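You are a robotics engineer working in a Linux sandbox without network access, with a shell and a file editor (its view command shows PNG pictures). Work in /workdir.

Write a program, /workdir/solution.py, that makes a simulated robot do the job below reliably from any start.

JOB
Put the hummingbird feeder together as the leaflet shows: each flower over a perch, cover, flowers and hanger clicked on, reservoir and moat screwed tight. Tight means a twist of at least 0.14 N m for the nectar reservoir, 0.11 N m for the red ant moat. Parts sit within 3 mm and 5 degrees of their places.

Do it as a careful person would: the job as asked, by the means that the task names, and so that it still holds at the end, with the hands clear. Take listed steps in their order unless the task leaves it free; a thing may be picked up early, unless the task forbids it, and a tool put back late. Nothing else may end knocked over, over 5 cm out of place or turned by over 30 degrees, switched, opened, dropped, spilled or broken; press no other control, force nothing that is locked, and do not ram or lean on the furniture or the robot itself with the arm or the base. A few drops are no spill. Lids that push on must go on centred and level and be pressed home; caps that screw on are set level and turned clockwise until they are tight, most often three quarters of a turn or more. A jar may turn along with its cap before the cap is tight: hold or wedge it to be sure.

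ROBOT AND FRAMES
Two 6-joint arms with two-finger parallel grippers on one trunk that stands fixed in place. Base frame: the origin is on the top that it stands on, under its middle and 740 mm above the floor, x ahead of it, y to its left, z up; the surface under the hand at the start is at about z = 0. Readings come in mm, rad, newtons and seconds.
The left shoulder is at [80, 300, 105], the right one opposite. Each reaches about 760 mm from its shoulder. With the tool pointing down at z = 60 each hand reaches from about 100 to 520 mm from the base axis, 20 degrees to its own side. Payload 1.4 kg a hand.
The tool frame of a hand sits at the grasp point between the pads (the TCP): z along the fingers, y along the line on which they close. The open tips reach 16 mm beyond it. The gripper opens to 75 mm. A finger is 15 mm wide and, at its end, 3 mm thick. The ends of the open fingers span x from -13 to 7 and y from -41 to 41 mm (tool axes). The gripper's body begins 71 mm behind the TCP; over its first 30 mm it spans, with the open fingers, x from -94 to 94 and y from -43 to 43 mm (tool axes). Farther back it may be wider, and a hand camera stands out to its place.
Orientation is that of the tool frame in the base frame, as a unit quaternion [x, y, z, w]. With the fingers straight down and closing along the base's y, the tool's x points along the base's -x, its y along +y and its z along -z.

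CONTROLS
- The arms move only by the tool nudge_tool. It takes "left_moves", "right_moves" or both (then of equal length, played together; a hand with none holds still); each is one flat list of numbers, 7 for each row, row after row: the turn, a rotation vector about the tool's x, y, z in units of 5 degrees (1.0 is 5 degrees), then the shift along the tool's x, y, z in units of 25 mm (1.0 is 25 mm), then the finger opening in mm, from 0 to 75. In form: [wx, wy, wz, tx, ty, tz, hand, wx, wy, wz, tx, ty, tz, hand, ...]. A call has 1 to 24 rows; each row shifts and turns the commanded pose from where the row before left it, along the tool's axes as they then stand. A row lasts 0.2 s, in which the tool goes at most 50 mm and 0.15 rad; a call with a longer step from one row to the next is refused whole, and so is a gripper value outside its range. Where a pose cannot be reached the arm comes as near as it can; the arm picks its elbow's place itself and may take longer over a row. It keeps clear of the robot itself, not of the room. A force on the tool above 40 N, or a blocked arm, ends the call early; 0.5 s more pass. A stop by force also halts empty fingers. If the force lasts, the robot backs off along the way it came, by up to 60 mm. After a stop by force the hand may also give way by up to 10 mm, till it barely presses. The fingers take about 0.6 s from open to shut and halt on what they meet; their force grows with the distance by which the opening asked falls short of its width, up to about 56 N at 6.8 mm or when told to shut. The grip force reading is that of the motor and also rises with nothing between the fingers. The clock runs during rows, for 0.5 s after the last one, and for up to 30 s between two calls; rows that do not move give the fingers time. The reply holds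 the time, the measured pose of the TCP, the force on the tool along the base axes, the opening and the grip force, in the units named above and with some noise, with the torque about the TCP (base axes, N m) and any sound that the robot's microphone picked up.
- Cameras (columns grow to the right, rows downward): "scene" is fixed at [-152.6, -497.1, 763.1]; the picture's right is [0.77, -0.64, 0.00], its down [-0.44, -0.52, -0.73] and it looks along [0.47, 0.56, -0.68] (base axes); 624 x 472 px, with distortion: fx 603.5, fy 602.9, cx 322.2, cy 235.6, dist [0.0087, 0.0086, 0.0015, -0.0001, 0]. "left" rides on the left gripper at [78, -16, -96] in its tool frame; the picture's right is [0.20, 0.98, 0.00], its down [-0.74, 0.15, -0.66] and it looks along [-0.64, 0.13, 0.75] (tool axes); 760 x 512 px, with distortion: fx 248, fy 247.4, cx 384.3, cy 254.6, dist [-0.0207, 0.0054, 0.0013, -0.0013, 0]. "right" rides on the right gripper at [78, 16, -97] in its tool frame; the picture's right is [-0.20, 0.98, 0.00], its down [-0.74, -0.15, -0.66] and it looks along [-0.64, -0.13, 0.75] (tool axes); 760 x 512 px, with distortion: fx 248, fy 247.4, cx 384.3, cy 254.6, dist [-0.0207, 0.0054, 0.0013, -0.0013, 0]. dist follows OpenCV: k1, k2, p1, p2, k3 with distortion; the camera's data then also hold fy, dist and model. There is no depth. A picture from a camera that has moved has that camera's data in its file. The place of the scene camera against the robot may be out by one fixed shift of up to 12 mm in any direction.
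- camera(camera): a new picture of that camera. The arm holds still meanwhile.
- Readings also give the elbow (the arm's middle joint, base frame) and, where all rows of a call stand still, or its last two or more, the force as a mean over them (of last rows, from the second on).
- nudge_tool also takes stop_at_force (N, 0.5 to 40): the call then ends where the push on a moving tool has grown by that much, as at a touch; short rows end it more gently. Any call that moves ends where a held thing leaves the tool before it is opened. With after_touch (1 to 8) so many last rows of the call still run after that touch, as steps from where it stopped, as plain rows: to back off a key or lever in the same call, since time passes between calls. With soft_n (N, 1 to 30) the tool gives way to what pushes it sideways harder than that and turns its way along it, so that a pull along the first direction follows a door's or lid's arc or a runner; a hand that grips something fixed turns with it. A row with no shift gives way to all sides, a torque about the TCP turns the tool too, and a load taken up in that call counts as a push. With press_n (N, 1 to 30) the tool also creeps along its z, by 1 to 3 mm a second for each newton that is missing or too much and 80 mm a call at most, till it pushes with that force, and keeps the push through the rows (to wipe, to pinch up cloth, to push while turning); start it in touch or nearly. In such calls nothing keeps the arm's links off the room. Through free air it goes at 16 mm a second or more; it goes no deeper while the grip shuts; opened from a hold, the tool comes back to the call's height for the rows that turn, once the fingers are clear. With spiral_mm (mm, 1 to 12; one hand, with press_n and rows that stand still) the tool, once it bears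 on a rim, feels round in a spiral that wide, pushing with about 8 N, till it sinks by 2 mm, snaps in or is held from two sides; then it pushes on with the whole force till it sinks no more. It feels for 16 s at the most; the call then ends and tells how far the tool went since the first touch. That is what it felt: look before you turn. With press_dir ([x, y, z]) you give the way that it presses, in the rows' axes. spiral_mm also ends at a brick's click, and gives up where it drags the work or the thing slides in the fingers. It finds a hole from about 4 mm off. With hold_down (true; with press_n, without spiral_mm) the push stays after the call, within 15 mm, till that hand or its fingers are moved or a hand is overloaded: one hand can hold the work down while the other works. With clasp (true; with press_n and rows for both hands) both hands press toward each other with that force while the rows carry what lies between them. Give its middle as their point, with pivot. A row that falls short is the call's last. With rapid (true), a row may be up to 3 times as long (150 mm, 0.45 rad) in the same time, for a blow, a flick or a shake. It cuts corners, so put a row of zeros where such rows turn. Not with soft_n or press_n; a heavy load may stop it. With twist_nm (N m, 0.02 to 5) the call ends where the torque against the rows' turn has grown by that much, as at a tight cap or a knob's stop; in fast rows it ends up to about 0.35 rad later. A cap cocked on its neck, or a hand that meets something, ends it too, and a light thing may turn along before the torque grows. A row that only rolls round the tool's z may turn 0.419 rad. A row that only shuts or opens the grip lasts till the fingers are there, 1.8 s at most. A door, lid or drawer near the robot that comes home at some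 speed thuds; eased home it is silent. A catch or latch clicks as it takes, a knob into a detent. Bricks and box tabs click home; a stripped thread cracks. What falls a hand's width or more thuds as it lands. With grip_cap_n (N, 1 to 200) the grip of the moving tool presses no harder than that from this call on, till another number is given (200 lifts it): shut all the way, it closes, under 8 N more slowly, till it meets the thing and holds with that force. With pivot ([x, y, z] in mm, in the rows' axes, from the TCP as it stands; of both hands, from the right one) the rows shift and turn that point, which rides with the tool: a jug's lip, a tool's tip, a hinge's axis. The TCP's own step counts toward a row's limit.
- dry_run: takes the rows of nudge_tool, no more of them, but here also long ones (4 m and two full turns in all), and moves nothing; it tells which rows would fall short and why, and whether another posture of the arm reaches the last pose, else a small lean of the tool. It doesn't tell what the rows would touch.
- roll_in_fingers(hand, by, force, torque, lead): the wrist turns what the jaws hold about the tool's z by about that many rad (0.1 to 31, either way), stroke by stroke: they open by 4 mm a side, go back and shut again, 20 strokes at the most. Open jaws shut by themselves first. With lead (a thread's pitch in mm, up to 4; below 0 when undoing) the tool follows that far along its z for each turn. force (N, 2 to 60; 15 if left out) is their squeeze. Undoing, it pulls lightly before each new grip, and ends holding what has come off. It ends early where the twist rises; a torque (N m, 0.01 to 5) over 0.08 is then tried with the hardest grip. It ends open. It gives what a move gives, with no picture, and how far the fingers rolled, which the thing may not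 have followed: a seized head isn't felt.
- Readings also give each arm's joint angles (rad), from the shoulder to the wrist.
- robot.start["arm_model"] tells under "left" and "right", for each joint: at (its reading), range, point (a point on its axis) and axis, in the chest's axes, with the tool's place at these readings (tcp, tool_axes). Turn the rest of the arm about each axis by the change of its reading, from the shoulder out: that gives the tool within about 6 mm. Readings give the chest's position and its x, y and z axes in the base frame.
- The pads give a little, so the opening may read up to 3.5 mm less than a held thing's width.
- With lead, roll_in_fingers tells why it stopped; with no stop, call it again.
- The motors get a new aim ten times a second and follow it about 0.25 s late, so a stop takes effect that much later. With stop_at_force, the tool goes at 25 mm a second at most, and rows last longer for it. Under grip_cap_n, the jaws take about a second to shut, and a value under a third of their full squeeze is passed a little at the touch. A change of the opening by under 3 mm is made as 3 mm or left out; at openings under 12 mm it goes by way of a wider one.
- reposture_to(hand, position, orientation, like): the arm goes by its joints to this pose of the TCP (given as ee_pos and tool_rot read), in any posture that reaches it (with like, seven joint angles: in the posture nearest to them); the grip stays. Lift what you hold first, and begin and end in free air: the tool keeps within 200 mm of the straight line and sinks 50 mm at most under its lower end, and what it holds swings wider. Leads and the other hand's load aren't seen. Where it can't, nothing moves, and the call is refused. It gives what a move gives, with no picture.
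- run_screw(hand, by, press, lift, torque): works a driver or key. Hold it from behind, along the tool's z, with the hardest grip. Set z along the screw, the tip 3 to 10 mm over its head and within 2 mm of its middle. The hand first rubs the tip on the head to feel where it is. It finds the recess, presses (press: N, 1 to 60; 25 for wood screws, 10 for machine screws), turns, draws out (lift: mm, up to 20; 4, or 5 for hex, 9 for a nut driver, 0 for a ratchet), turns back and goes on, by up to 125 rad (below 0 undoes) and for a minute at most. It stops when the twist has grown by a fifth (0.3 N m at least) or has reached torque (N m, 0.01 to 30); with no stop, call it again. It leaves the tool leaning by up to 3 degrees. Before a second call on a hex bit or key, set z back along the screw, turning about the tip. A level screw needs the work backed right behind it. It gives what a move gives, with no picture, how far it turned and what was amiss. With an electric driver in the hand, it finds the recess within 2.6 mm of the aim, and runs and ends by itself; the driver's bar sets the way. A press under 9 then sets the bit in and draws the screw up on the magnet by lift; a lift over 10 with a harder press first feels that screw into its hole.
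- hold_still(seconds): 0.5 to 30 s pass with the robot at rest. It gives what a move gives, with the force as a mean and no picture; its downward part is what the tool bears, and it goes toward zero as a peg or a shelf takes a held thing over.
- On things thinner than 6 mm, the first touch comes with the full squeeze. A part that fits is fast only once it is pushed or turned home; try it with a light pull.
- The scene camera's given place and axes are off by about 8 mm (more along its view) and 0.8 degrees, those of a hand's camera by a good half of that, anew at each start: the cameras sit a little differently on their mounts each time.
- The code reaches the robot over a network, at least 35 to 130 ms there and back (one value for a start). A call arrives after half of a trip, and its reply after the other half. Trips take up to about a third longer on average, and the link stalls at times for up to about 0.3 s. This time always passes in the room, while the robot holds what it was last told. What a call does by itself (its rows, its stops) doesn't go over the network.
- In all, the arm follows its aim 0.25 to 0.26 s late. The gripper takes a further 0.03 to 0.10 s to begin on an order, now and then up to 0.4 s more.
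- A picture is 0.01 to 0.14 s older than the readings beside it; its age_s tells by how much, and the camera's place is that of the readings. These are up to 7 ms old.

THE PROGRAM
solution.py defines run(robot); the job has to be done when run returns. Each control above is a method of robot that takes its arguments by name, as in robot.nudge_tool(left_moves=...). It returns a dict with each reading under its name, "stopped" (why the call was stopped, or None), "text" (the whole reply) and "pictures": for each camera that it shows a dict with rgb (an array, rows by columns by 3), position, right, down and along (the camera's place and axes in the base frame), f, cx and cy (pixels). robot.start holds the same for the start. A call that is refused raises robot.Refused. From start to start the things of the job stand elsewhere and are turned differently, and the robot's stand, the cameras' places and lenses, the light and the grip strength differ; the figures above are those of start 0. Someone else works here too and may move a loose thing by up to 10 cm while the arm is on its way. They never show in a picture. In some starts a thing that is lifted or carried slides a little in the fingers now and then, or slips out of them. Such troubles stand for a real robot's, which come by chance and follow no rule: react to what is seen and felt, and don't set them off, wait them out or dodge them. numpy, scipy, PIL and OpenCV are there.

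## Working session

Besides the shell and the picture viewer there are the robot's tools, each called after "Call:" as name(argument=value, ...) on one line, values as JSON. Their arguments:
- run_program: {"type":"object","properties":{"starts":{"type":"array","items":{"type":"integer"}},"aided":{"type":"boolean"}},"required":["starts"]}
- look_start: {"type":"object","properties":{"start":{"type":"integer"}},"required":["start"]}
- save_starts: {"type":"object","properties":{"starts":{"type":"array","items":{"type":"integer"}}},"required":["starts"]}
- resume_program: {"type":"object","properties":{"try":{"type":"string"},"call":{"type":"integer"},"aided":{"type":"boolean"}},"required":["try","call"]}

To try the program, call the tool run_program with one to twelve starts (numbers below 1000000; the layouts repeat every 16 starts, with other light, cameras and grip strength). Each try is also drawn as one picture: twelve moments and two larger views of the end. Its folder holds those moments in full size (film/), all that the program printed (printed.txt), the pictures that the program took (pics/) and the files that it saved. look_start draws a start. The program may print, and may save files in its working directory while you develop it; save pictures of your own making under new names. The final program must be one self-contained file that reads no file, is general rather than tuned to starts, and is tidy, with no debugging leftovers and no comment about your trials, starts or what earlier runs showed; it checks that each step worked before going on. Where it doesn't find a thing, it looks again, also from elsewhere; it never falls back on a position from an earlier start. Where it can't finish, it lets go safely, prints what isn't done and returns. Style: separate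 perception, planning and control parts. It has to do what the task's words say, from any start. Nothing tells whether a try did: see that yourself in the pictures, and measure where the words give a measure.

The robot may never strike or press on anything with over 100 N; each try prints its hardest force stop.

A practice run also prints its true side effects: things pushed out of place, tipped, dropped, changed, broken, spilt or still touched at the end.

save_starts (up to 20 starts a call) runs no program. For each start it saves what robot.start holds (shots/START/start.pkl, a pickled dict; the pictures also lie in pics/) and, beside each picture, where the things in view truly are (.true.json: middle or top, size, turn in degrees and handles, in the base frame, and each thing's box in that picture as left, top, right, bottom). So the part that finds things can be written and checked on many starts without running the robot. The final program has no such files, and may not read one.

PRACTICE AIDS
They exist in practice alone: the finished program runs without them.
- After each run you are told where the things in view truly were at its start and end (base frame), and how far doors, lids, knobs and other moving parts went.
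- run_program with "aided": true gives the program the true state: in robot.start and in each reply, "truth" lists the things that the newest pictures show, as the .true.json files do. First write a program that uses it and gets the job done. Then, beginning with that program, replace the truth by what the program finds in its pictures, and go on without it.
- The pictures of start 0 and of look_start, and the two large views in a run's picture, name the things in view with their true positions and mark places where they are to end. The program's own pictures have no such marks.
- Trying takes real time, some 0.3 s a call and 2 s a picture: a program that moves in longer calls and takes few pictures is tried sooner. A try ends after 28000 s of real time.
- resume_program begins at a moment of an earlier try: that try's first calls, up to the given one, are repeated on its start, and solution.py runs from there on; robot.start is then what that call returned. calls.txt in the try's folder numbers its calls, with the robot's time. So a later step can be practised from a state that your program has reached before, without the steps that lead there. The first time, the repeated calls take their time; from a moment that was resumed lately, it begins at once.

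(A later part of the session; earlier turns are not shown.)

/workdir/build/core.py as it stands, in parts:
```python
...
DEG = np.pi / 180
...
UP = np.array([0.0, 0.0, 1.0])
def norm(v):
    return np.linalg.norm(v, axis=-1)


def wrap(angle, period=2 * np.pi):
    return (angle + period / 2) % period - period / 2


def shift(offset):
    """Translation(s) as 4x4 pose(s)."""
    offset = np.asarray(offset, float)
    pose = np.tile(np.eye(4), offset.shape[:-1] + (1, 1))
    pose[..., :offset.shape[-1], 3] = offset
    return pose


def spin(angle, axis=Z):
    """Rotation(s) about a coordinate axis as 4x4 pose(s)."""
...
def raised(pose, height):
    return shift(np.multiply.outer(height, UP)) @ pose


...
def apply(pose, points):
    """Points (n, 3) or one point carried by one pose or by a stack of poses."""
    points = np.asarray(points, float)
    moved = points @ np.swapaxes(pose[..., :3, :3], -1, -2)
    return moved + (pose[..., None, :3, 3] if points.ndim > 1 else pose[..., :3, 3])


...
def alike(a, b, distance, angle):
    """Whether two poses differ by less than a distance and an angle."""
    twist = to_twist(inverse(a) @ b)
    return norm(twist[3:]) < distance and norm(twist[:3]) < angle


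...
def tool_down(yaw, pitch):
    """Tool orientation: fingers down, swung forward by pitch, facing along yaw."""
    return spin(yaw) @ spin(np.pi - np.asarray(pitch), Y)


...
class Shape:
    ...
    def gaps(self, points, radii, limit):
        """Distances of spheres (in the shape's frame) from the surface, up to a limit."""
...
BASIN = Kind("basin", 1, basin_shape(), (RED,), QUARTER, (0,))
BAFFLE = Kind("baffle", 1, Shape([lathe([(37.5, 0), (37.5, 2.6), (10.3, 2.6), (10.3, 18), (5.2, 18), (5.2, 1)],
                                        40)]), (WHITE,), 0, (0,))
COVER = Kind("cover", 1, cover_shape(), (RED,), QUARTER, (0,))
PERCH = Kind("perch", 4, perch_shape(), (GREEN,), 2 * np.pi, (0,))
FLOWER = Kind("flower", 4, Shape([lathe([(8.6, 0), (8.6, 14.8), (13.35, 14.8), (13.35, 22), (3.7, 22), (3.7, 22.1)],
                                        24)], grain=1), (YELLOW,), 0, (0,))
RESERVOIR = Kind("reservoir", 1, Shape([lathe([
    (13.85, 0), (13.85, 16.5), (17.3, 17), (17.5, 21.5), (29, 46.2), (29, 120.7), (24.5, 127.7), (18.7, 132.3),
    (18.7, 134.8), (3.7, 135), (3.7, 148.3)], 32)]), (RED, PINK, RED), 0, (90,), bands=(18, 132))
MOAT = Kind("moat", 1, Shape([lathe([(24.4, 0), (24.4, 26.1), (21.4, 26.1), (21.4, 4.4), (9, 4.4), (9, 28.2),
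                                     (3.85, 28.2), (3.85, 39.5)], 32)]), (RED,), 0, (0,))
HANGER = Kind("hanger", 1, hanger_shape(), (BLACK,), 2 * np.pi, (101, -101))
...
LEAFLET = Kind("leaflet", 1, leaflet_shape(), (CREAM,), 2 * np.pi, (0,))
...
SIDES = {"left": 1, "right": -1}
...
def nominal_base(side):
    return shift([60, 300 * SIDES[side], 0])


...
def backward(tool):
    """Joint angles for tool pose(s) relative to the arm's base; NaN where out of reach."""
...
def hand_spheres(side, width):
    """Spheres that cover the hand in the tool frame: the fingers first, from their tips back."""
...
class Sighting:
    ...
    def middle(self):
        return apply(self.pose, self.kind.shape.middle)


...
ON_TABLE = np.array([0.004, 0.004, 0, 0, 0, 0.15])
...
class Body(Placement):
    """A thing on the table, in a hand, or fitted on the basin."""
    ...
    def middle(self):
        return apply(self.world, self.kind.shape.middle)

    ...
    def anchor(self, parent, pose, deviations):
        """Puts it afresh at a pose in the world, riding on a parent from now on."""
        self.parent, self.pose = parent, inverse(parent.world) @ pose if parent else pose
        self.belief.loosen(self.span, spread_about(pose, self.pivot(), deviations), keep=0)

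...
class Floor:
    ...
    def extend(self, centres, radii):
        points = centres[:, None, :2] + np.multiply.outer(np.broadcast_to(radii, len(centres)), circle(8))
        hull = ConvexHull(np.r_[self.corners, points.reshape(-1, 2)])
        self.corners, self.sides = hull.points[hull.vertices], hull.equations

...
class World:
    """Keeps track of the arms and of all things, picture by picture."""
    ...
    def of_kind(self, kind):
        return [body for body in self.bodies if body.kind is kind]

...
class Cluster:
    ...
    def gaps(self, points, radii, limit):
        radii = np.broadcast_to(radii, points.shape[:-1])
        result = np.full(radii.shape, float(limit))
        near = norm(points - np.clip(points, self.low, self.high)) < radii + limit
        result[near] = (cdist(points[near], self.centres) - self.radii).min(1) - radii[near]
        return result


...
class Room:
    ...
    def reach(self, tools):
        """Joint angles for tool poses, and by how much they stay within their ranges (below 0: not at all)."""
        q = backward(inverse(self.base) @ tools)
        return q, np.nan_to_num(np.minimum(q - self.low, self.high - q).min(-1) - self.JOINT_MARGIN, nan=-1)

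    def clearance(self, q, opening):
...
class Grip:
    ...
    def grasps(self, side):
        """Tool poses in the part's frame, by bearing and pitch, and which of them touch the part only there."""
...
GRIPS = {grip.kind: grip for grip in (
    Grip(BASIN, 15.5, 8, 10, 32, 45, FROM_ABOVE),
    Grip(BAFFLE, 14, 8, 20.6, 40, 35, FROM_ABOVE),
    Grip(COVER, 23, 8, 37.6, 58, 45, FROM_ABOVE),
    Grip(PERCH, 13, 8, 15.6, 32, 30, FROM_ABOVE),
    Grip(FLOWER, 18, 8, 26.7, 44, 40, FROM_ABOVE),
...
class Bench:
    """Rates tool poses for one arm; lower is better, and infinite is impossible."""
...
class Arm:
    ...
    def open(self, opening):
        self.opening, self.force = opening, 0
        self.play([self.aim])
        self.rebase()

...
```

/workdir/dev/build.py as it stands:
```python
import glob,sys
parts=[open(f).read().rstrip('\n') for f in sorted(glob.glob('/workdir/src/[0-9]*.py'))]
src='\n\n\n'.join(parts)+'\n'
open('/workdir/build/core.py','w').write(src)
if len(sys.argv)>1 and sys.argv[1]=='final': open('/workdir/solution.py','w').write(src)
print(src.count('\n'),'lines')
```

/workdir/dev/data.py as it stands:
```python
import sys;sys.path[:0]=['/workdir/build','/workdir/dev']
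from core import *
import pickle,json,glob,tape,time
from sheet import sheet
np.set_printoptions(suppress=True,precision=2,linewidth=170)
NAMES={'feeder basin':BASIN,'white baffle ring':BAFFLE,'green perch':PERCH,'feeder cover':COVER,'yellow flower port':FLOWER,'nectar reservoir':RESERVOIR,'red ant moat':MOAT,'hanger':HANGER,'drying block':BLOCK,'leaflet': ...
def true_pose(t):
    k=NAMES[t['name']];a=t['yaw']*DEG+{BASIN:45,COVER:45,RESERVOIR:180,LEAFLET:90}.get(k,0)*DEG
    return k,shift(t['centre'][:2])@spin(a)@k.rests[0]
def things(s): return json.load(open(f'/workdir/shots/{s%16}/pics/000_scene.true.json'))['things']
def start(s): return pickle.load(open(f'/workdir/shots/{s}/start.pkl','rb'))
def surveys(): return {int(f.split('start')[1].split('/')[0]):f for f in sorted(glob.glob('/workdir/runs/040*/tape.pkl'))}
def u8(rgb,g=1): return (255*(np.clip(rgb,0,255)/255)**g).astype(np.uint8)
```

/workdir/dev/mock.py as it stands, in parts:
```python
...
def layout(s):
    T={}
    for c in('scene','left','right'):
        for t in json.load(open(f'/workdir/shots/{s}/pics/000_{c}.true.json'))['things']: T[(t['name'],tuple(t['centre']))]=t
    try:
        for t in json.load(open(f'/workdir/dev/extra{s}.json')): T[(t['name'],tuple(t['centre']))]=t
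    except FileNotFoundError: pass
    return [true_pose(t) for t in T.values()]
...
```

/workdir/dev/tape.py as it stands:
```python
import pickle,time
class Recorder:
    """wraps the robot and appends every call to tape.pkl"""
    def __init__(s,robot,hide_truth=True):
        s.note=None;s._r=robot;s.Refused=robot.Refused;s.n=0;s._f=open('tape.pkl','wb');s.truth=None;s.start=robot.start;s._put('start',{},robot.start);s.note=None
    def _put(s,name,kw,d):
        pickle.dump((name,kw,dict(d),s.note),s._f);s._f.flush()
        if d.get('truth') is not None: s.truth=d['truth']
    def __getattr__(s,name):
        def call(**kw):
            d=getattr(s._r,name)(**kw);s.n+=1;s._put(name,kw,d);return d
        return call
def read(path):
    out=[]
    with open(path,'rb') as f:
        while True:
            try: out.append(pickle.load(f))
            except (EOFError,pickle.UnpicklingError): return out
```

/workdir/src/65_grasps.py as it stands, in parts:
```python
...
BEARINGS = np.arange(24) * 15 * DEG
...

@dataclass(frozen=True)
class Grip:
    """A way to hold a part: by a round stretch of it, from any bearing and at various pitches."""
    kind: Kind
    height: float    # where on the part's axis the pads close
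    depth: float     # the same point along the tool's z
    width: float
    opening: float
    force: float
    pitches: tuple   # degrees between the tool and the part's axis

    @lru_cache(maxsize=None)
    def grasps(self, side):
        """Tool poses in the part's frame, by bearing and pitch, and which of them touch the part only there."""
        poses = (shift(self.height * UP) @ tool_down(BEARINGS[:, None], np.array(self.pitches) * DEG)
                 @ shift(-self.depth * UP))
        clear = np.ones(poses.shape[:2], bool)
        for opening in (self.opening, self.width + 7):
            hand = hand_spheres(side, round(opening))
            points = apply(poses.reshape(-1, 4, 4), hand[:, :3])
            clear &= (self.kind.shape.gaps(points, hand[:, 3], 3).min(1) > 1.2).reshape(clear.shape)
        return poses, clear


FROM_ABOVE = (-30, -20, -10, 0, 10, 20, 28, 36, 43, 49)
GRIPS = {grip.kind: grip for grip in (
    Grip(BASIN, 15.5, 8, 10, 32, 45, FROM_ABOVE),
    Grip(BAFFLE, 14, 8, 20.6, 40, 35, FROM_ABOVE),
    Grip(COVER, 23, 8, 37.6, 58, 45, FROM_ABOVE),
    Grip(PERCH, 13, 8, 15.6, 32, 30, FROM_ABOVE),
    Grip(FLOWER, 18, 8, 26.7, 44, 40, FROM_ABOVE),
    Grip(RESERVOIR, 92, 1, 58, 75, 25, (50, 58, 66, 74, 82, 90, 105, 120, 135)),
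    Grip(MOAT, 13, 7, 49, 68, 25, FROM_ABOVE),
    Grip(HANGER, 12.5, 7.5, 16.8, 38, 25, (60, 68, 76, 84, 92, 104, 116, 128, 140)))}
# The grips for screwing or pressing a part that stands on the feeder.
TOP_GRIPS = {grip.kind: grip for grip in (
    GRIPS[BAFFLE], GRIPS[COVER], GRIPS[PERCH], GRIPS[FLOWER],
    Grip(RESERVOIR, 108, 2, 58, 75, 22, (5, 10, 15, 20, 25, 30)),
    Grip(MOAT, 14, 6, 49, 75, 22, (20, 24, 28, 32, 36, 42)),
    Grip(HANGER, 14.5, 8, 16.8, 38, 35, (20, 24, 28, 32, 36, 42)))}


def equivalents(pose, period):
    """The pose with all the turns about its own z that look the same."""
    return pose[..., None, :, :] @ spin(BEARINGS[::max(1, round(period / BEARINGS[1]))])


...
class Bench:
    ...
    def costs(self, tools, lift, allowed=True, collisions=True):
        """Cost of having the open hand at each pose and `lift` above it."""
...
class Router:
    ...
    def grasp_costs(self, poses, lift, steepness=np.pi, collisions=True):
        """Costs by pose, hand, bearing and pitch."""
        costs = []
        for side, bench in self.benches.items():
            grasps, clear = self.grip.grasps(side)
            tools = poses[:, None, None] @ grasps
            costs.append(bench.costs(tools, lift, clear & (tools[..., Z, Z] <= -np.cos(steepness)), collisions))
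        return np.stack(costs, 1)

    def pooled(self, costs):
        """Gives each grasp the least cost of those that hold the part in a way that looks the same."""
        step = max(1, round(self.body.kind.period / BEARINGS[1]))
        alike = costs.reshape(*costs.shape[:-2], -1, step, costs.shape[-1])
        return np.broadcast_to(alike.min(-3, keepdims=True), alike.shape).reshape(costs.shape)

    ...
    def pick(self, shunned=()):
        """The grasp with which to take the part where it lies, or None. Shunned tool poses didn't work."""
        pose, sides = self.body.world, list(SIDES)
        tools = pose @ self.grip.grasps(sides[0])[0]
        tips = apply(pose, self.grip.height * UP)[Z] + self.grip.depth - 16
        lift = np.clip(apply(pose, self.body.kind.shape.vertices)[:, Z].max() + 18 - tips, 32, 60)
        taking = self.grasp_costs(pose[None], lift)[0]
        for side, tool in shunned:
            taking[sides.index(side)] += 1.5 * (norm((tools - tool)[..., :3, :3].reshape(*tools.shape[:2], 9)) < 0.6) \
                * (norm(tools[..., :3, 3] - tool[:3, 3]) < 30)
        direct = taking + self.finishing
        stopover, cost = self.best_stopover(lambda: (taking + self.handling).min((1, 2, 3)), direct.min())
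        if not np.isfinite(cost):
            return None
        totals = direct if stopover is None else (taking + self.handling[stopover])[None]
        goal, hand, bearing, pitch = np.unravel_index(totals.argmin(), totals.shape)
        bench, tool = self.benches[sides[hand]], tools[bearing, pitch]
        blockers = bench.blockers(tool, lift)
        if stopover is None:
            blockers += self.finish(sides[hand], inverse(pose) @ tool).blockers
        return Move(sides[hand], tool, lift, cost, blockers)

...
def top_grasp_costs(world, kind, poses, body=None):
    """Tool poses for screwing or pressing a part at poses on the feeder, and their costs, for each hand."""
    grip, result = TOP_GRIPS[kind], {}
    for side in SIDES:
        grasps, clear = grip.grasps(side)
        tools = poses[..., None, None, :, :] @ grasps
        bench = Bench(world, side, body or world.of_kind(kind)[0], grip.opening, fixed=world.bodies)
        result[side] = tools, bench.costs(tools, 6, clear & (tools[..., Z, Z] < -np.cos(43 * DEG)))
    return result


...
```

```bash
cd /workdir && python3 - <<'E'
p='/workdir/src/65_grasps.py';s=open(p).read()
s=s.replace("return np.broadcast_to(alike.min(-3, keepdims=True), alike.shape).reshape(costs.shape)","return np.repeat(alike.min(-3, keepdims=True), alike.shape[-3], -3).reshape(costs.shape)")
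s=s.replace("alike = costs","turns = costs").replace("np.repeat(alike.min(-3, keepdims=True), alike.shape[-3]","np.repeat(turns.min(-3, keepdims=True), turns.shape[-3]").replace("costs.reshape(*costs.shape[:-2], -1, step, costs.shape[-1])","costs.reshape(*costs.shape[:-2], len(BEARINGS) // step, step, costs.shape[-1])")
open(p,'w').write(s)
E
python3 dev/build.py; export OMP_NUM_THREADS=1; (timeout 550 python3 dev/mock.py 0 2>&1 | tail -20) & (timeout 550 python3 dev/mock.py 2 2>&1 | tail -20); wait
```

```text
2754 lines
L2 78s calls 541 pics 129 sim 1234s worst (np.float64(10.6), 326, 'left') site [280.  60.] {'travel': 60, 'pick': 11, 'place': 1}
   STOW cov:L0 vL0 bas:R0 vR0 baf:R20 >R20 cov:L0 >L0 per:L0 >L0 per:L10 >L10 per:R20 vR20 per:R0 >R0 per:R20 vR20 per:R10 >R10 flo:L0 >L0 flo:L10 >L10 flo:R10 >R10 flo:R20 >R20 res:R40 >R50 STOW han:R25 vR25 topL15 moa:R28 >R28 topL24 han:R25 >R76 topL28
/workdir/dev/mock.py:60: RuntimeWarning: invalid value encountered in arccos
  tilt=lambda m:f'{m.side[0].upper()}{np.arccos(-m.tool[2,2])/DEG:.0f}'
L0 81s calls 539 pics 125 sim 1261s worst (np.float64(10.2), 323, 'left') site [270.  10.] {'travel': 61, 'pick': 13, 'place': 1}
   STOW res:R0 vR0 bas:L0 vL0 baf:L20 >L20 cov:L0 >L0 per:L0 >L0 per:R28 >R28 per:L30 vL30 per:Lnan >L0 per:R36 vR36 per:R0 >R0 flo:L0 >L0 flo:R0 >R0 flo:L10 >L10 flo:R10 >R10 res:R22 >R74 topL20 moa:R28 >R28 topL28 han:R17 >R84 topR28
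```

```bash
cd /workdir && export OMP_NUM_THREADS=1; (timeout 570 python3 dev/mock.py 1,3,4,5,6,7 2>&1 | grep -v "Warn\|lambda" > /tmp/m1.txt) & (timeout 570 python3 -m cProfile -o /tmp/prof dev/mock.py 8 2>&1 | tail -20; python3 -c "
import pstats;pstats.Stats('/tmp/prof').sort_stats('tottime').print_stats(12)" | tail -18 | cut -c1-150;  timeout 420 python3 dev/mock.py 9,10,11,12 2>&1 | grep -v "Warn\|lambda"); wait; cat /tmp/m1.txt
```

```text
dev/mock.py:60: RuntimeWarning: invalid value encountered in arccos
  tilt=lambda m:f'{m.side[0].upper()}{np.arccos(-m.tool[2,2])/DEG:.0f}'
L8 63s calls 529 pics 129 sim 1191s worst (np.float64(10.8), 472, 'right') site [300. -10.] {'travel': 40, 'pick': 13, 'place': 1}
   STOW per:L0 vL0 STOW res:L15 vL15 bas:L0 vL0 baf:L0 >L0 cov:L0 >L0 per:L0 >L0 per:Lnan >L0 per:L28 >L28 per:L36 vL36 per:R10 >R10 flo:R0 >R0 flo:R0 >R0 flo:L0 >L0 flo:R28 >R28 res:R32 >R58 topR20 moa:R43 >R43 topR32 han:L3 vL3 han:L25 >L76 topR28
   Ordered by: internal time
   List reduced from 2677 to 12 due to restriction <12>

   ncalls  tottime  percall  cumtime  percall filename:lineno(function)
   737685   12.101    0.000   12.101    0.000 {method 'reduce' of 'numpy.ufunc' objects}
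   106680   10.946    0.000   14.585    0.000 /workdir/build/core.py:218(gaps)
     6453   10.215    0.002   49.289    0.008 /workdir/build/core.py:1554(clearance)
   112327    1.928    0.000    1.928    0.000 {method 'nonzero' of 'numpy.ndarray' objects}
   290610    1.911    0.000    2.386    0.000 /workdir/build/core.py:75(apply)
     6464    1.013    0.000    2.788    0.000 /workdir/build/core.py:1152(beyond)
   153292    0.861    0.000    1.945    0.000 /workdir/build/core.py:48(spin)
    24438    0.830    0.000    4.342    0.000 /workdir/build/core.py:342(link_frames)
   124042    0.732    0.000    1.255    0.000 /workdir/build/core.py:67(inverse)


L9 88s calls 346 pics 170 sim 803s worst (np.float64(16.3), 144, 'right') site [305.  70.] {'travel': 39, 'pick': 6, 'place': 0}
   bas:L0 vL0 baf:L10 >L10 cov:L10 >L10 per:R0 >R0 per:L0 >L0 per:R10 >R10 STOW flo:L0 vL0 per:R36 >R36 flo:L0 >L0 flo:L0 >L0 flo:L20 >L20
   ! 16 Trying again: no flower in sight.
   ! 1 Giving up: no flower in sight. Not done: flower, reservoir, moat, hanger.
L10 69s calls 518 pics 121 sim 1204s worst (np.float64(11.0), 380, 'right') site [280.  35.] {'travel': 52, 'pick': 11, 'place': 1}
   bas:L0 vL0 baf:L10 >L10 cov:L0 >L0 per:R10 >R10 per:L30 >L30 per:L20 vL20 per:L0 >L0 per:R28 vR28 per:R0 >R0 flo:R0 >R0 flo:L10 >L10 flo:R20 >R20 flo:R20 >R20 res:L28 >L66 topL20 moa:R36 >R36 topL28 han:L25 >L76 topL28
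L11 38s calls 268 pics 76 sim 597s worst (np.float64(15.6), 249, 'right') site [305.  15.] {'travel': 26, 'pick': 9, 'place': 1}
   bas:L0 vL0 baf:R0 >R0 cov:L0 >L0 per:R0 >R0 per:R0 >R0 per:R10 vR10 per:L0 >L0 per:R36 vR36 STOW flo:R0 vR0 per:L0 >L0 flo:Rnan >R0 flo:R10 >R10 flo:R28 >R28
   ! 16 Trying again: no way to move the flower.
   ! 1 Giving up: no way to move the flower. Not done: flower, reservoir, moat, hanger.
L12 63s calls 506 pics 120 sim 1179s worst (np.float64(6.6), 461, 'right') site [315. -10.] {'travel': 52, 'pick': 6, 'place': 0}
   bas:R0 vR0 baf:R0 >R0 cov:L0 >L0 per:R0 >R0 per:L20 >L20 per:R20 >R20 per:R30 vR30 per:L0 >L0 flo:R0 >R0 flo:R10 >R10 flo:R10 >R10 flo:R20 >R20 res:R0 >R90 STOW han:R9 vR9 topR20 moa:R43 >R43 topR42 han:L25 >L76 topL28
L1 72s calls 521 pics 123 sim 1194s worst (np.float64(9.4), 418, 'right') site [290.  25.] {'travel': 44, 'pick': 17, 'place': 1}
   bas:L0 vL0 baf:L20 >L20 cov:L0 >L0 per:R10 >R10 per:R0 vR0 per:L0 >L0 per:L10 vL10 per:Lnan >L0 per:L20 vL20 STOW flo:L0 vL0 per:Rnan >R0 flo:L0 >L0 flo:L0 >L0 flo:R0 >R0 flo:L20 >L20 res:R21 vR15 res:R40 >R50 topL20 moa:R28 >R28 topL28
   ! 16 Trying again: no way to move the hanger.
   ! 1 Giving up: no way to move the hanger. Not done: hanger.
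L3 48s calls 283 pics 77 sim 634s worst (np.float64(12.0), 120, 'right') site [280. -15.] {'travel': 33, 'pick': 12, 'place': 1}
   bas:R0 vR0 baf:R10 >R10 cov:L0 >L0 per:R20 >R20 per:L30 >L30 per:R0 vR0 per:R0 >R0 per:L20 vL20 per:L0 >L0 flo:R0 >R0 flo:R10 >R10 flo:R20 >R20 flo:R30 >R30
   ! 16 Trying again: no way to move the reservoir.
   ! 1 Giving up: no way to move the reservoir. Not done: reservoir, moat, hanger.
L4 74s calls 528 pics 128 sim 1226s worst (np.float64(7.2), 496, 'left') site [265.  -5.] {'travel': 58, 'pick': 9, 'place': 1}
   STOW res:R15 vR15 bas:L0 vL0 baf:L10 >L10 cov:L20 >L20 per:R0 >R0 per:R20 >R20 per:L10 >L10 per:L10 vL10 STOW flo:R0 vR0 per:L10 >L10 flo:L0 >L0 flo:R0 >R0 flo:R0 >R0 flo:R10 >R10 res:L35 >L58 STOW han:R25 vR25 topR20 moa:R28 >R28 topL36 han:L25 >L76 topL28
L5 59s calls 257 pics 150 sim 621s worst (np.float64(14.6), 221, 'right') site [290. -10.] {'travel': 23, 'pick': 3, 'place': 0}
   bas:L0 vL0 baf:L0 >L0 cov:L10 >L10 per:L20 >L20 per:L20 >L20 per:R30 vR30 per:Rnan >R0
   ! 16 Trying again: no perch in sight.
   ! 1 Giving up: no perch in sight. Not done: perch, flower, reservoir, moat, hanger.
L6 75s calls 359 pics 174 sim 843s worst (np.float64(8.3), 37, 'left') site [295. -25.] {'travel': 34, 'pick': 6, 'place': 0}
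   bas:R0 vR0 baf:L30 >L30 cov:L0 >L0 per:R10 >R10 per:L30 >L30 per:R20 vR20 per:R0 >R0 per:L36 vL36 per:L0 >L0 flo:R0 >R0 flo:L0 >L0 flo:R20 >R20
   ! 16 Trying again: no flower in sight.
   ! 1 Giving up: no flower in sight. Not done: flower, reservoir, moat, hanger.
L7 39s calls 279 pics 77 sim 628s worst (np.float64(12.4), 122, 'left') site [285.   0.] {'travel': 25, 'pick': 11, 'place': 1}
   bas:L0 vL0 baf:R0 >R0 cov:L0 >L0 per:R0 >R0 per:L36 >L36 per:L20 vL20 per:Lnan >L0 per:R10 vR10 per:R0 >R0 flo:R0 >R0 flo:R0 >R0 flo:R10 >R10 flo:R28 >R28
   ! 16 Trying again: no way to move the reservoir.
   ! 1 Giving up: no way to move the reservoir. Not done: reservoir, moat, hanger.
```

```bash
cd /workdir && export OMP_NUM_THREADS=1; cat > /tmp/a.py <<'E'
import sys;sys.path.insert(0,'/workdir/dev')
from mock import *
def world(k):
    T=layout(k)
    def observe(w,pic):
        if not w.bodies:
            for kind,P in T:
                b=Body(w.belief,kind);w.bodies.append(b);b.anchor(None,P,ON_TABLE);b.confirmed=b.turn_known=True
                w.floor.extend(apply(P,kind.shape.vertices),0 if kind is LEAFLET else 35)
    World.observe=observe
    return World(start(k))
if __name__=='__main__':
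  for k in range(16):
    w=world(k)
    for b in w.bodies:
        if b.kind not in GRIPS: continue
        g=GRIPS[b.kind];n=[];m=[]
        for side in SIDES:
            B=Bench(w,side,b,g.opening);G,clear=g.grasps(side)
            n.append((B.costs(b.world@G,40,clear)<np.inf).sum());m.append((B.costs(b.world@G,40,clear,False)<np.inf).sum())
        d=[(b.middle-nominal_base(s)[:3,3])[:2] for s in SIDES];d=min(d,key=norm)
        if sum(n)<6: print(k,b.kind.name,b.middle.round(),'r',round(norm(d)),'axis rel. outward',round(wrap(np.arctan2(b.world[1,2],b.world[0,2])-np.arctan2(d[1],d[0]))/DEG),n,m)
E
python3 /tmp/a.py | sed 's/np.int64//g'
```

```text
0 hanger [447. -42.   8.] r 465 axis rel. outward -122 [(0), (2)] [(0), (3)]
1 hanger [483. 250.   8.] r 426 axis rel. outward 180 [(0), (0)] [(0), (0)]
2 hanger [329. -76.   8.] r 350 axis rel. outward -128 [(1), (0)] [(1), (1)]
3 reservoir [ 489. -365.   29.] r 434 axis rel. outward -177 [(0), (0)] [(0), (0)]
3 hanger [460. -89.   8.] r 452 axis rel. outward -1 [(0), (1)] [(0), (1)]
4 hanger [281. 121.   8.] r 284 axis rel. outward -156 [(0), (3)] [(0), (4)]
5 perch [ 142. -243.   10.] r 100 axis rel. outward -35 [(0), (4)] [(24), (91)]
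5 hanger [128. -62.   8.] r 248 axis rel. outward 104 [(1), (1)] [(4), (4)]
6 reservoir [ 596. -333.   29.] r 537 axis rel. outward -83 [(0), (4)] [(0), (4)]
6 moat [ 686. -269.   20.] r 627 axis rel. outward -3 [(0), (4)] [(0), (4)]
6 hanger [334.  98.   8.] r 340 axis rel. outward 35 [(3), (0)] [(3), (0)]
7 reservoir [ 358. -300.   29.] r 298 axis rel. outward 156 [(0), (0)] [(0), (0)]
7 hanger [460.  16.   8.] r 491 axis rel. outward 153 [(0), (0)] [(0), (0)]
8 moat [608.   7.  20.] r 621 axis rel. outward 28 [(0), (3)] [(5), (4)]
8 hanger [486. 296.   8.] r 426 axis rel. outward 36 [(1), (0)] [(1), (0)]
9 hanger [620. 431.   8.] r 575 axis rel. outward -49 [(0), (0)] [(0), (0)]
10 hanger [ 284. -166.    8.] r 261 axis rel. outward 21 [(1), (4)] [(3), (4)]
11 flower [ 760. -203.   11.] r 707 axis rel. outward -8 [(0), (0)] [(0), (0)]
11 moat [ 731. -283.   20.] r 671 axis rel. outward -1 [(0), (0)] [(0), (0)]
11 hanger [ 416. -154.    8.] r 385 axis rel. outward -152 [(0), (0)] [(0), (0)]
12 perch [ 142. -346.   10.] r 94 axis rel. outward 29 [(0), (1)] [(2), (83)]
12 hanger [ 244. -150.    8.] r 237 axis rel. outward -122 [(0), (3)] [(0), (3)]
13 hanger [284. 181.   8.] r 254 axis rel. outward 153 [(0), (0)] [(0), (0)]
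14 reservoir [ 368. -428.   29.] r 334 axis rel. outward 176 [(0), (0)] [(0), (0)]
14 moat [ 729. -177.   20.] r 680 axis rel. outward -10 [(0), (0)] [(0), (0)]
14 hanger [ 198. -109.    8.] r 236 axis rel. outward 93 [(0), (4)] [(0), (4)]
15 perch [142. 341.  10.] r 92 axis rel. outward -27 [(3), (0)] [(85), (0)]
15 hanger [238. 256.   8.] r 183 axis rel. outward -160 [(0), (0)] [(0), (0)]
```

```bash
cd /workdir && python3 - <<'E'
p='/workdir/src/65_grasps.py';s=open(p).read()
a=s.index('@dataclass(frozen=True)\nclass Grip');b=s.index('def equivalents')
s=s[:a]+'''@dataclass(frozen=True)
class Grip:
    """A way to hold a part: by a round stretch of it, from any bearing and at various pitches."""
    kind: Kind
    height: float    # where on the part's axis the pads close
    depth: float     # the same point along the tool's z
    width: float
    opening: float
    force: float
    pitches: tuple   # degrees between the tool and the part's axis
    makeshifts: tuple = ()  # for a part that lies awkwardly: pitch, roll, and that point along the tool's x and z

    @cached_property
    def grasps(self):
        """Tool poses in the part's frame, by bearing and pitch."""
        pitch, roll, x, z = np.array([(pitch, 0, 0, self.depth) for pitch in self.pitches] + [*self.makeshifts]).T
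        return (shift(self.height * UP) @ tool_down(BEARINGS[:, None], pitch * DEG) @ spin(roll * DEG)
                @ shift(-np.c_[x, 0 * x, z]))

    @lru_cache(maxsize=None)
    def penalties(self, side):
        """The cost of each grasp; infinite if the hand would touch the part elsewhere."""
        costs = np.tile([0.0] * len(self.pitches) + [1.0] * len(self.makeshifts), (len(BEARINGS), 1))
        for opening in (self.opening, self.width + 7):
            hand = hand_spheres(side, round(opening))
            points = apply(self.grasps.reshape(-1, 4, 4), hand[:, :3])
            costs[self.kind.shape.gaps(points, hand[:, 3], 3).min(1).reshape(costs.shape) < 1.2] = np.inf
        return costs


FROM_ABOVE = (-30, -20, -10, 0, 10, 20, 28, 36, 43, 49)
GRIPS = {grip.kind: grip for grip in (
    Grip(BASIN, 15.5, 8, 10, 32, 45, FROM_ABOVE),
    Grip(BAFFLE, 14, 8, 20.6, 40, 35, FROM_ABOVE),
    Grip(COVER, 23, 8, 37.6, 58, 45, FROM_ABOVE),
    Grip(PERCH, 13, 8, 15.6, 32, 30, FROM_ABOVE),
    Grip(FLOWER, 18, 8, 26.7, 42, 40, FROM_ABOVE, ((53, 0, 3, 12), (58, 25, 1, 12), (58, -25, 1, 12))),
    Grip(RESERVOIR, 92, 1, 58, 75, 25, (50, 58, 66, 74, 82, 90, 105, 120, 135),
         tuple((-pitch, 0, 0, 1) for pitch in (60, 75, 90, 105, 120))),
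    Grip(MOAT, 13, 7, 49, 68, 25, FROM_ABOVE, ((50, 0, 6, 13), (54, 0, 8, 13))),
    Grip(HANGER, 12.5, 10, 16.8, 34, 25, (60, 68, 76, 84, 92, 104, 116, 128, 140),
         tuple((-pitch, 0, -6, 11) for pitch in (56, 68, 80, 92, 104))))}
# The grips for screwing or pressing a part that stands on the feeder.
TOP_GRIPS = {grip.kind: grip for grip in (
    GRIPS[BAFFLE], GRIPS[COVER], GRIPS[PERCH], GRIPS[FLOWER],
    Grip(RESERVOIR, 108, 2, 58, 75, 22, (5, 10, 15, 20, 25, 30)),
    Grip(MOAT, 14, 6, 49, 75, 22, (20, 24, 28, 32, 36, 42)),
    Grip(HANGER, 14.5, 8, 16.8, 38, 35, (20, 24, 28, 32, 36, 42)))}


'''+s[b:]
s=s.replace('''        costs = []
        for side, bench in self.benches.items():
            grasps, clear = self.grip.grasps(side)
            tools = poses[:, None, None] @ grasps
            costs.append(bench.costs(tools, lift, clear & (tools[..., Z, Z] <= -np.cos(steepness)), collisions))
        return np.stack(costs, 1)
''','''        tools, costs = poses[:, None, None] @ self.grip.grasps, []
        for side, bench in self.benches.items():
            allowed = (self.grip.penalties(side) < np.inf) & (tools[..., Z, Z] <= -np.cos(steepness))
            costs.append(bench.costs(tools, lift, allowed, collisions) + self.grip.penalties(side))
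        return np.stack(costs, 1)
''')
s=s.replace("tools = pose @ self.grip.grasps(sides[0])[0]","tools = pose @ self.grip.grasps")
s=s.replace('''        grasps, clear = grip.grasps(side)
        tools = poses[..., None, None, :, :] @ grasps
        bench = Bench(world, side, body or world.of_kind(kind)[0], grip.opening, fixed=world.bodies)
        result[side] = tools, bench.costs(tools, 6, clear & (tools[..., Z, Z] < -np.cos(43 * DEG)))
''','''        tools = poses[..., None, None, :, :] @ grip.grasps
        bench = Bench(world, side, body or world.of_kind(kind)[0], grip.opening, fixed=world.bodies)
        result[side] = tools, bench.costs(tools, 6, (grip.penalties(side) == 0) & (tools[..., Z, Z] < -np.cos(43 * DEG)))
''')
open(p,'w').write(s)
E
python3 dev/build.py; export OMP_NUM_THREADS=1; sed -i 's/G,clear=g.grasps(side)/G,clear=g.grasps,g.penalties(side)<np.inf/' /tmp/a.py; cat >> /tmp/a.py <<'E'
  for k,g in GRIPS.items(): print(k.name,np.isfinite(g.penalties('left')).sum(0))
  for k,g in TOP_GRIPS.items(): print('top',k.name,np.isfinite(g.penalties('left')).sum(0))
E
python3 /tmp/a.py | sed 's/np.int64//g'
```

```text
2760 lines
0 hanger [447. -42.   8.] r 465 axis rel. outward -122 [(0), (4)] [(0), (6)]
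1 hanger [483. 250.   8.] r 426 axis rel. outward 180 [(2), (0)] [(2), (0)]
2 hanger [329. -76.   8.] r 350 axis rel. outward -128 [(1), (2)] [(1), (4)]
3 reservoir [ 489. -365.   29.] r 434 axis rel. outward -177 [(0), (0)] [(0), (9)]
3 hanger [460. -89.   8.] r 452 axis rel. outward -1 [(0), (1)] [(0), (1)]
5 perch [ 142. -243.   10.] r 100 axis rel. outward -35 [(0), (4)] [(24), (91)]
5 hanger [128. -62.   8.] r 248 axis rel. outward 104 [(3), (1)] [(7), (7)]
6 hanger [334.  98.   8.] r 340 axis rel. outward 35 [(3), (0)] [(3), (0)]
7 hanger [460.  16.   8.] r 491 axis rel. outward 153 [(2), (0)] [(2), (0)]
8 hanger [486. 296.   8.] r 426 axis rel. outward 36 [(1), (0)] [(1), (0)]
9 hanger [620. 431.   8.] r 575 axis rel. outward -49 [(0), (0)] [(0), (0)]
11 flower [ 760. -203.   11.] r 707 axis rel. outward -8 [(0), (0)] [(0), (0)]
11 moat [ 731. -283.   20.] r 671 axis rel. outward -1 [(0), (2)] [(0), (2)]
11 hanger [ 416. -154.    8.] r 385 axis rel. outward -152 [(0), (2)] [(0), (2)]
12 perch [ 142. -346.   10.] r 94 axis rel. outward 29 [(0), (1)] [(2), (83)]
13 hanger [284. 181.   8.] r 254 axis rel. outward 153 [(2), (0)] [(2), (0)]
14 moat [ 729. -177.   20.] r 680 axis rel. outward -10 [(0), (0)] [(0), (0)]
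15 perch [142. 341.  10.] r 92 axis rel. outward -27 [(3), (0)] [(85), (0)]
15 hanger [238. 256.   8.] r 183 axis rel. outward -160 [(1), (0)] [(2), (0)]
basin [ 6 24 24 24 24 24 24 24 24 24]
baffle [24 24 24 24 24 24 24 24 24 24]
cover [24 24 24 24 24 24 24 24 24 24]
perch [14 16 16 16 14 14 14 16 16 16]
flower [24 24 24 24 24 24 24 24 24 24 24 24 24]
reservoir [24 24 24 24 24 24 24 24 24 24 24 24 24 24]
moat [24 24 24 24 24 24 24 24 24 24 24 24]
hanger [10 14 24 24 24 24  0  0  0 24 24 24  0  0]
top baffle [24 24 24 24 24 24 24 24 24 24]
top cover [24 24 24 24 24 24 24 24 24 24]
top perch [14 16 16 16 14 14 14 16 16 16]
top flower [24 24 24 24 24 24 24 24 24 24 24 24 24]
top reservoir [24 24 24 24 24 24]
top moat [24 24 24 24 24 24]
top hanger [10 10 10 10 10 10]
```

```bash
cd /workdir && cat > /tmp/b.py <<'E'
import sys;sys.path.insert(0,'/tmp')
from a import *
def probe(kind,variants):
    g=GRIPS[kind];hand=hand_spheres('right',g.opening)
    for p,r,x,z in variants:
        G=shift(g.height*UP)@tool_down(0,p*DEG)@spin(r*DEG)@shift([-x,0,-z]);c=apply(G,hand[:,:3]);low=c[:,2]-hand[:,3]
        best=max((R for R in range(600,760) for yaw in np.arange(-20,21,5) if all(np.isfinite(q:=backward(raised(shift([R,0,0])@spin(yaw*DEG)@G,h))).all() and (q>JOINT_LOW+.04).all() and (q<JOINT_HIGH-.04).all() for h in(0,32))),default=0)
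        print(kind.name,(p,r,x,z),'reach',best,'tips %.1f cam %.1f body %.1f'%(low[:66].min(),low[-1],low[66:-1].min()))
probe(FLOWER,[(49,0,0,8),(53,0,3,12),(56,0,3,13),(56,20,2,12),(58,25,1,12),(58,-25,1,12),(60,30,1,12),(60,-30,1,12)])
probe(MOAT,[(49,0,0,7),(50,0,6,13),(54,0,8,13),(52,0,10,14)])
w=world(3);b=w.of_kind(RESERVOIR)[0];g=GRIPS[RESERVOIR];B=Bench(w,'right',b,75);T=b.world@g.grasps;ok=B.costs(T,40,True,False)<np.inf
for i,j in np.argwhere(ok):
    c=B.room.clearance(B.room.reach(np.stack([T[i,j],raised(T[i,j],40)]))[0],75);print(i,j,[(t.kind.name,round(x)) for t,x in zip(B.room.things,c.things.min(0)) if x<15])
E
python3 /tmp/b.py
```

```text
flower (49, 0, 0, 8) reach 673 tips 8.6 cam 9.4 body 38.7
flower (53, 0, 3, 12) reach 689 tips 13.5 cam 4.7 body 34.9
flower (56, 0, 3, 13) reach 702 tips 14.1 cam -1.9 body 28.8
flower (56, 20, 2, 12) reach 705 tips 6.5 cam 5.2 body 34.2
flower (58, 25, 1, 12) reach 715 tips 4.1 cam 3.1 body 31.7
flower (58, -25, 1, 12) reach 715 tips 4.1 cam -8.3 body 21.6
flower (60, 30, 1, 12) reach 724 tips 2.6 cam 2.4 body 30.3
flower (60, -30, 1, 12) reach 724 tips 2.6 cam -11.4 body 18.2
moat (49, 0, 0, 7) reach 673 tips 2.9 cam 3.7 body 33.0
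moat (50, 0, 6, 13) reach 676 tips 11.4 cam 9.8 body 39.4
moat (54, 0, 8, 13) reach 691 tips 13.1 cam 1.9 body 32.3
moat (52, 0, 10, 14) reach 682 tips 15.2 cam 8.9 body 38.8
5 9 [('drying block', -1)]
5 10 [('drying block', -2)]
5 11 [('drying block', -1)]
6 9 [('drying block', -2)]
6 10 [('drying block', -2)]
6 11 [('drying block', -2)]
7 9 [('drying block', -3)]
7 10 [('drying block', -4)]
7 11 [('drying block', -3)]
```

Call:
look_start(start=11)

```text
clock: 0.0
left_ee_pos: [389.3, 218.9, 130.3]
left_tool_rot: [0.004, 1.0, -0.005, 0.003]
left_wrist_force: [0.0, 0.4, -0.2]
left_wrist_torque: [-0.01, 0.0, -0.02]
left_grip_width: 74.9
left_grasp_force: 0.1
left_joint angles: [0.211, 0.428, 0.0, 1.283, 1.424, 1.562, 0.204]
left_elbow: [186.0, 273.0, 345.1]
right_ee_pos: [399.6, -296.8, 130.6]
right_tool_rot: [0.004, 1.0, 0.004, 0.004]
right_wrist_force: [-0.6, 0.0, 0.7]
right_wrist_torque: [0.01, 0.01, 0.03]
right_grip_width: 74.9
right_grasp_force: 0.2
right_joint angles: [0.003, 0.435, 0.0, 1.271, 1.429, 1.562, 0.01]
right_elbow: [191.1, -300.0, 345.0]
chest position: [0.0, -0.1, 104.8]
chest axes: [[1.0, 0.0, 0.0], [0.0, 1.0, 0.0], [0.0, 0.0, 1.0]]
pictures: runs/041_start11/pics/000_scene.png, runs/041_start11/pics/000_right.png, runs/041_start11/pics/000_left.png
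```

View /workdir/runs/041_start11/pics/000_scene.png

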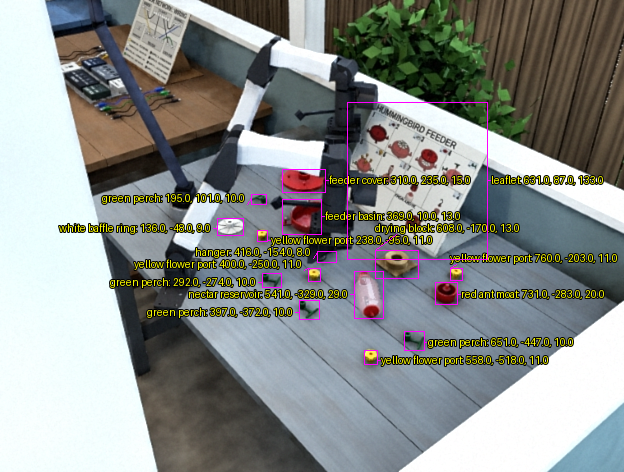

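```bash
cd /workdir && python3 - <<'E'
import sys;sys.path.insert(0,'/workdir/dev')
from mock import *
for k in (3,11):
    print(k,[(kd.name[:4],*apply(P,kd.shape.middle)[:2].round().astype(int).tolist()) for kd,P in layout(k)])
E
```

```text
3 [('basi', 263, -73), ('baff', 501, -208), ('perc', 224, 364), ('perc', 179, 188), ('perc', 401, -391), ('perc', 309, -529), ('cove', 407, 154), ('flow', 255, -304), ('flow', 177, -404), ('flow', 314, -251), ('flow', 481, -19), ('rese', 489, -365), ('moat', 623, -413), ('hang', 460, -89), ('dryi', 460, -300), ('leaf', 664, -130)]
11 [('basi', 369, 10), ('baff', 136, -48), ('perc', 292, -274), ('perc', 195, 101), ('perc', 651, -447), ('perc', 397, -372), ('cove', 310, 235), ('flow', 238, -95), ('flow', 400, -250), ('flow', 760, -203), ('flow', 558, -518), ('rese', 541, -329), ('moat', 731, -283), ('hang', 416, -154), ('dryi', 608, -170), ('leaf', 631, 87)]
```

```bash
cd /workdir && df -h . | tail -1; du -sh runs; ls runs/040_start2/pics | head -12; ls runs/040_start2/pics | wc -l; head -8 runs/040_start2/calls.txt | cut -c1-150; cat runs/040_start2/printed.txt; python3 - <<'E'
import sys;sys.path.insert(0,'/workdir/dev')
import tape,numpy as np
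from PIL import Image
T=tape.read('/workdir/runs/040_start2/tape.pkl')
for n,kw,d,note in T[1:4]:
    print(n,type(d['pictures']),{k:{a:(b.shape if hasattr(b,'shape') else b) for a,b in v.items() if a in('rgb','age_s','position')} for k,v in d['pictures'].items()})
print(len(T),sum(n=='camera' for n,*_ in T))
E
```

```text
/dev/vda        252G  2.8G   79G   4% /
1.1G	runs
000_left.json
000_left.png
000_right.json
000_right.png
000_scene.json
000_scene.png
002_left.json
002_left.png
005_left.json
005_left.png
006_scene.json
006_scene.png
38
1 2.6 s nudge_tool
2 2.7 s camera
3 5.4 s nudge_tool
4 5.5 s camera
5 5.7 s camera
6 8.9 s nudge_tool
7 9.0 s camera
8 11.7 s nudge_tool
begin 1798309385.099354
end 1798309427.644949 42.54559516906738
nudge_tool <class 'dict'> {}
camera <class 'dict'> {'left': {'position': (3,), 'age_s': 0.051, 'rgb': (512, 760, 3)}}
nudge_tool <class 'dict'> {}
43 16
```

```bash
cd /workdir; ls; ls src dev; wc -l src/*.py; cat dev/build.py; cat dev/tape.py
```

```text
build
dev
lay.py
map.py
pics
runs
shots
solution.py
src
start0
dev:
__pycache__
ba.py
base0.py
build.py
data.py
eng.py
errm.py
fitfing.py
kin0.py
lib1.py
lib2.py
mock.py
prof.py
replay.py
shapes.py
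sheet.py
show.py
tape.py

src:
00_head.py
10_geometry.py
20_shapes.py
30_kinematics.py
40_edges.py
45_search.py
50_filter.py
55_world.py
60_room.py
65_grasps.py
70_control.py
80_task.py
    20 src/00_head.py
   205 src/10_geometry.py
    92 src/20_shapes.py
   140 src/30_kinematics.py
   157 src/40_edges.py
   255 src/45_search.py
   205 src/50_filter.py
   398 src/55_world.py
   198 src/60_room.py
   339 src/65_grasps.py
   228 src/70_control.py
   501 src/80_task.py
  2738 total
import glob,sys
parts=[open(f).read().rstrip('\n') for f in sorted(glob.glob('/workdir/src/[0-9]*.py'))]
src='\n\n\n'.join(parts)+'\n'
open('/workdir/build/core.py','w').write(src)
if len(sys.argv)>1 and sys.argv[1]=='final': open('/workdir/solution.py','w').write(src)
print(src.count('\n'),'lines')
import pickle,time
class Recorder:
    """wraps the robot and appends every call to tape.pkl"""
    def __init__(s,robot,hide_truth=True):
        s.note=None;s._r=robot;s.Refused=robot.Refused;s.n=0;s._f=open('tape.pkl','wb');s.truth=None;s.start=robot.start;s._put('start',{},robot.start);s.note=None
    def _put(s,name,kw,d):
        pickle.dump((name,kw,dict(d),s.note),s._f);s._f.flush()
        if d.get('truth') is not None: s.truth=d['truth']
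    def __getattr__(s,name):
        def call(**kw):
            d=getattr(s._r,name)(**kw);s.n+=1;s._put(name,kw,d);return d
        return call
def read(path):
    out=[]
    with open(path,'rb') as f:
        while True:
            try: out.append(pickle.load(f))
            except (EOFError,pickle.UnpicklingError): return out
```

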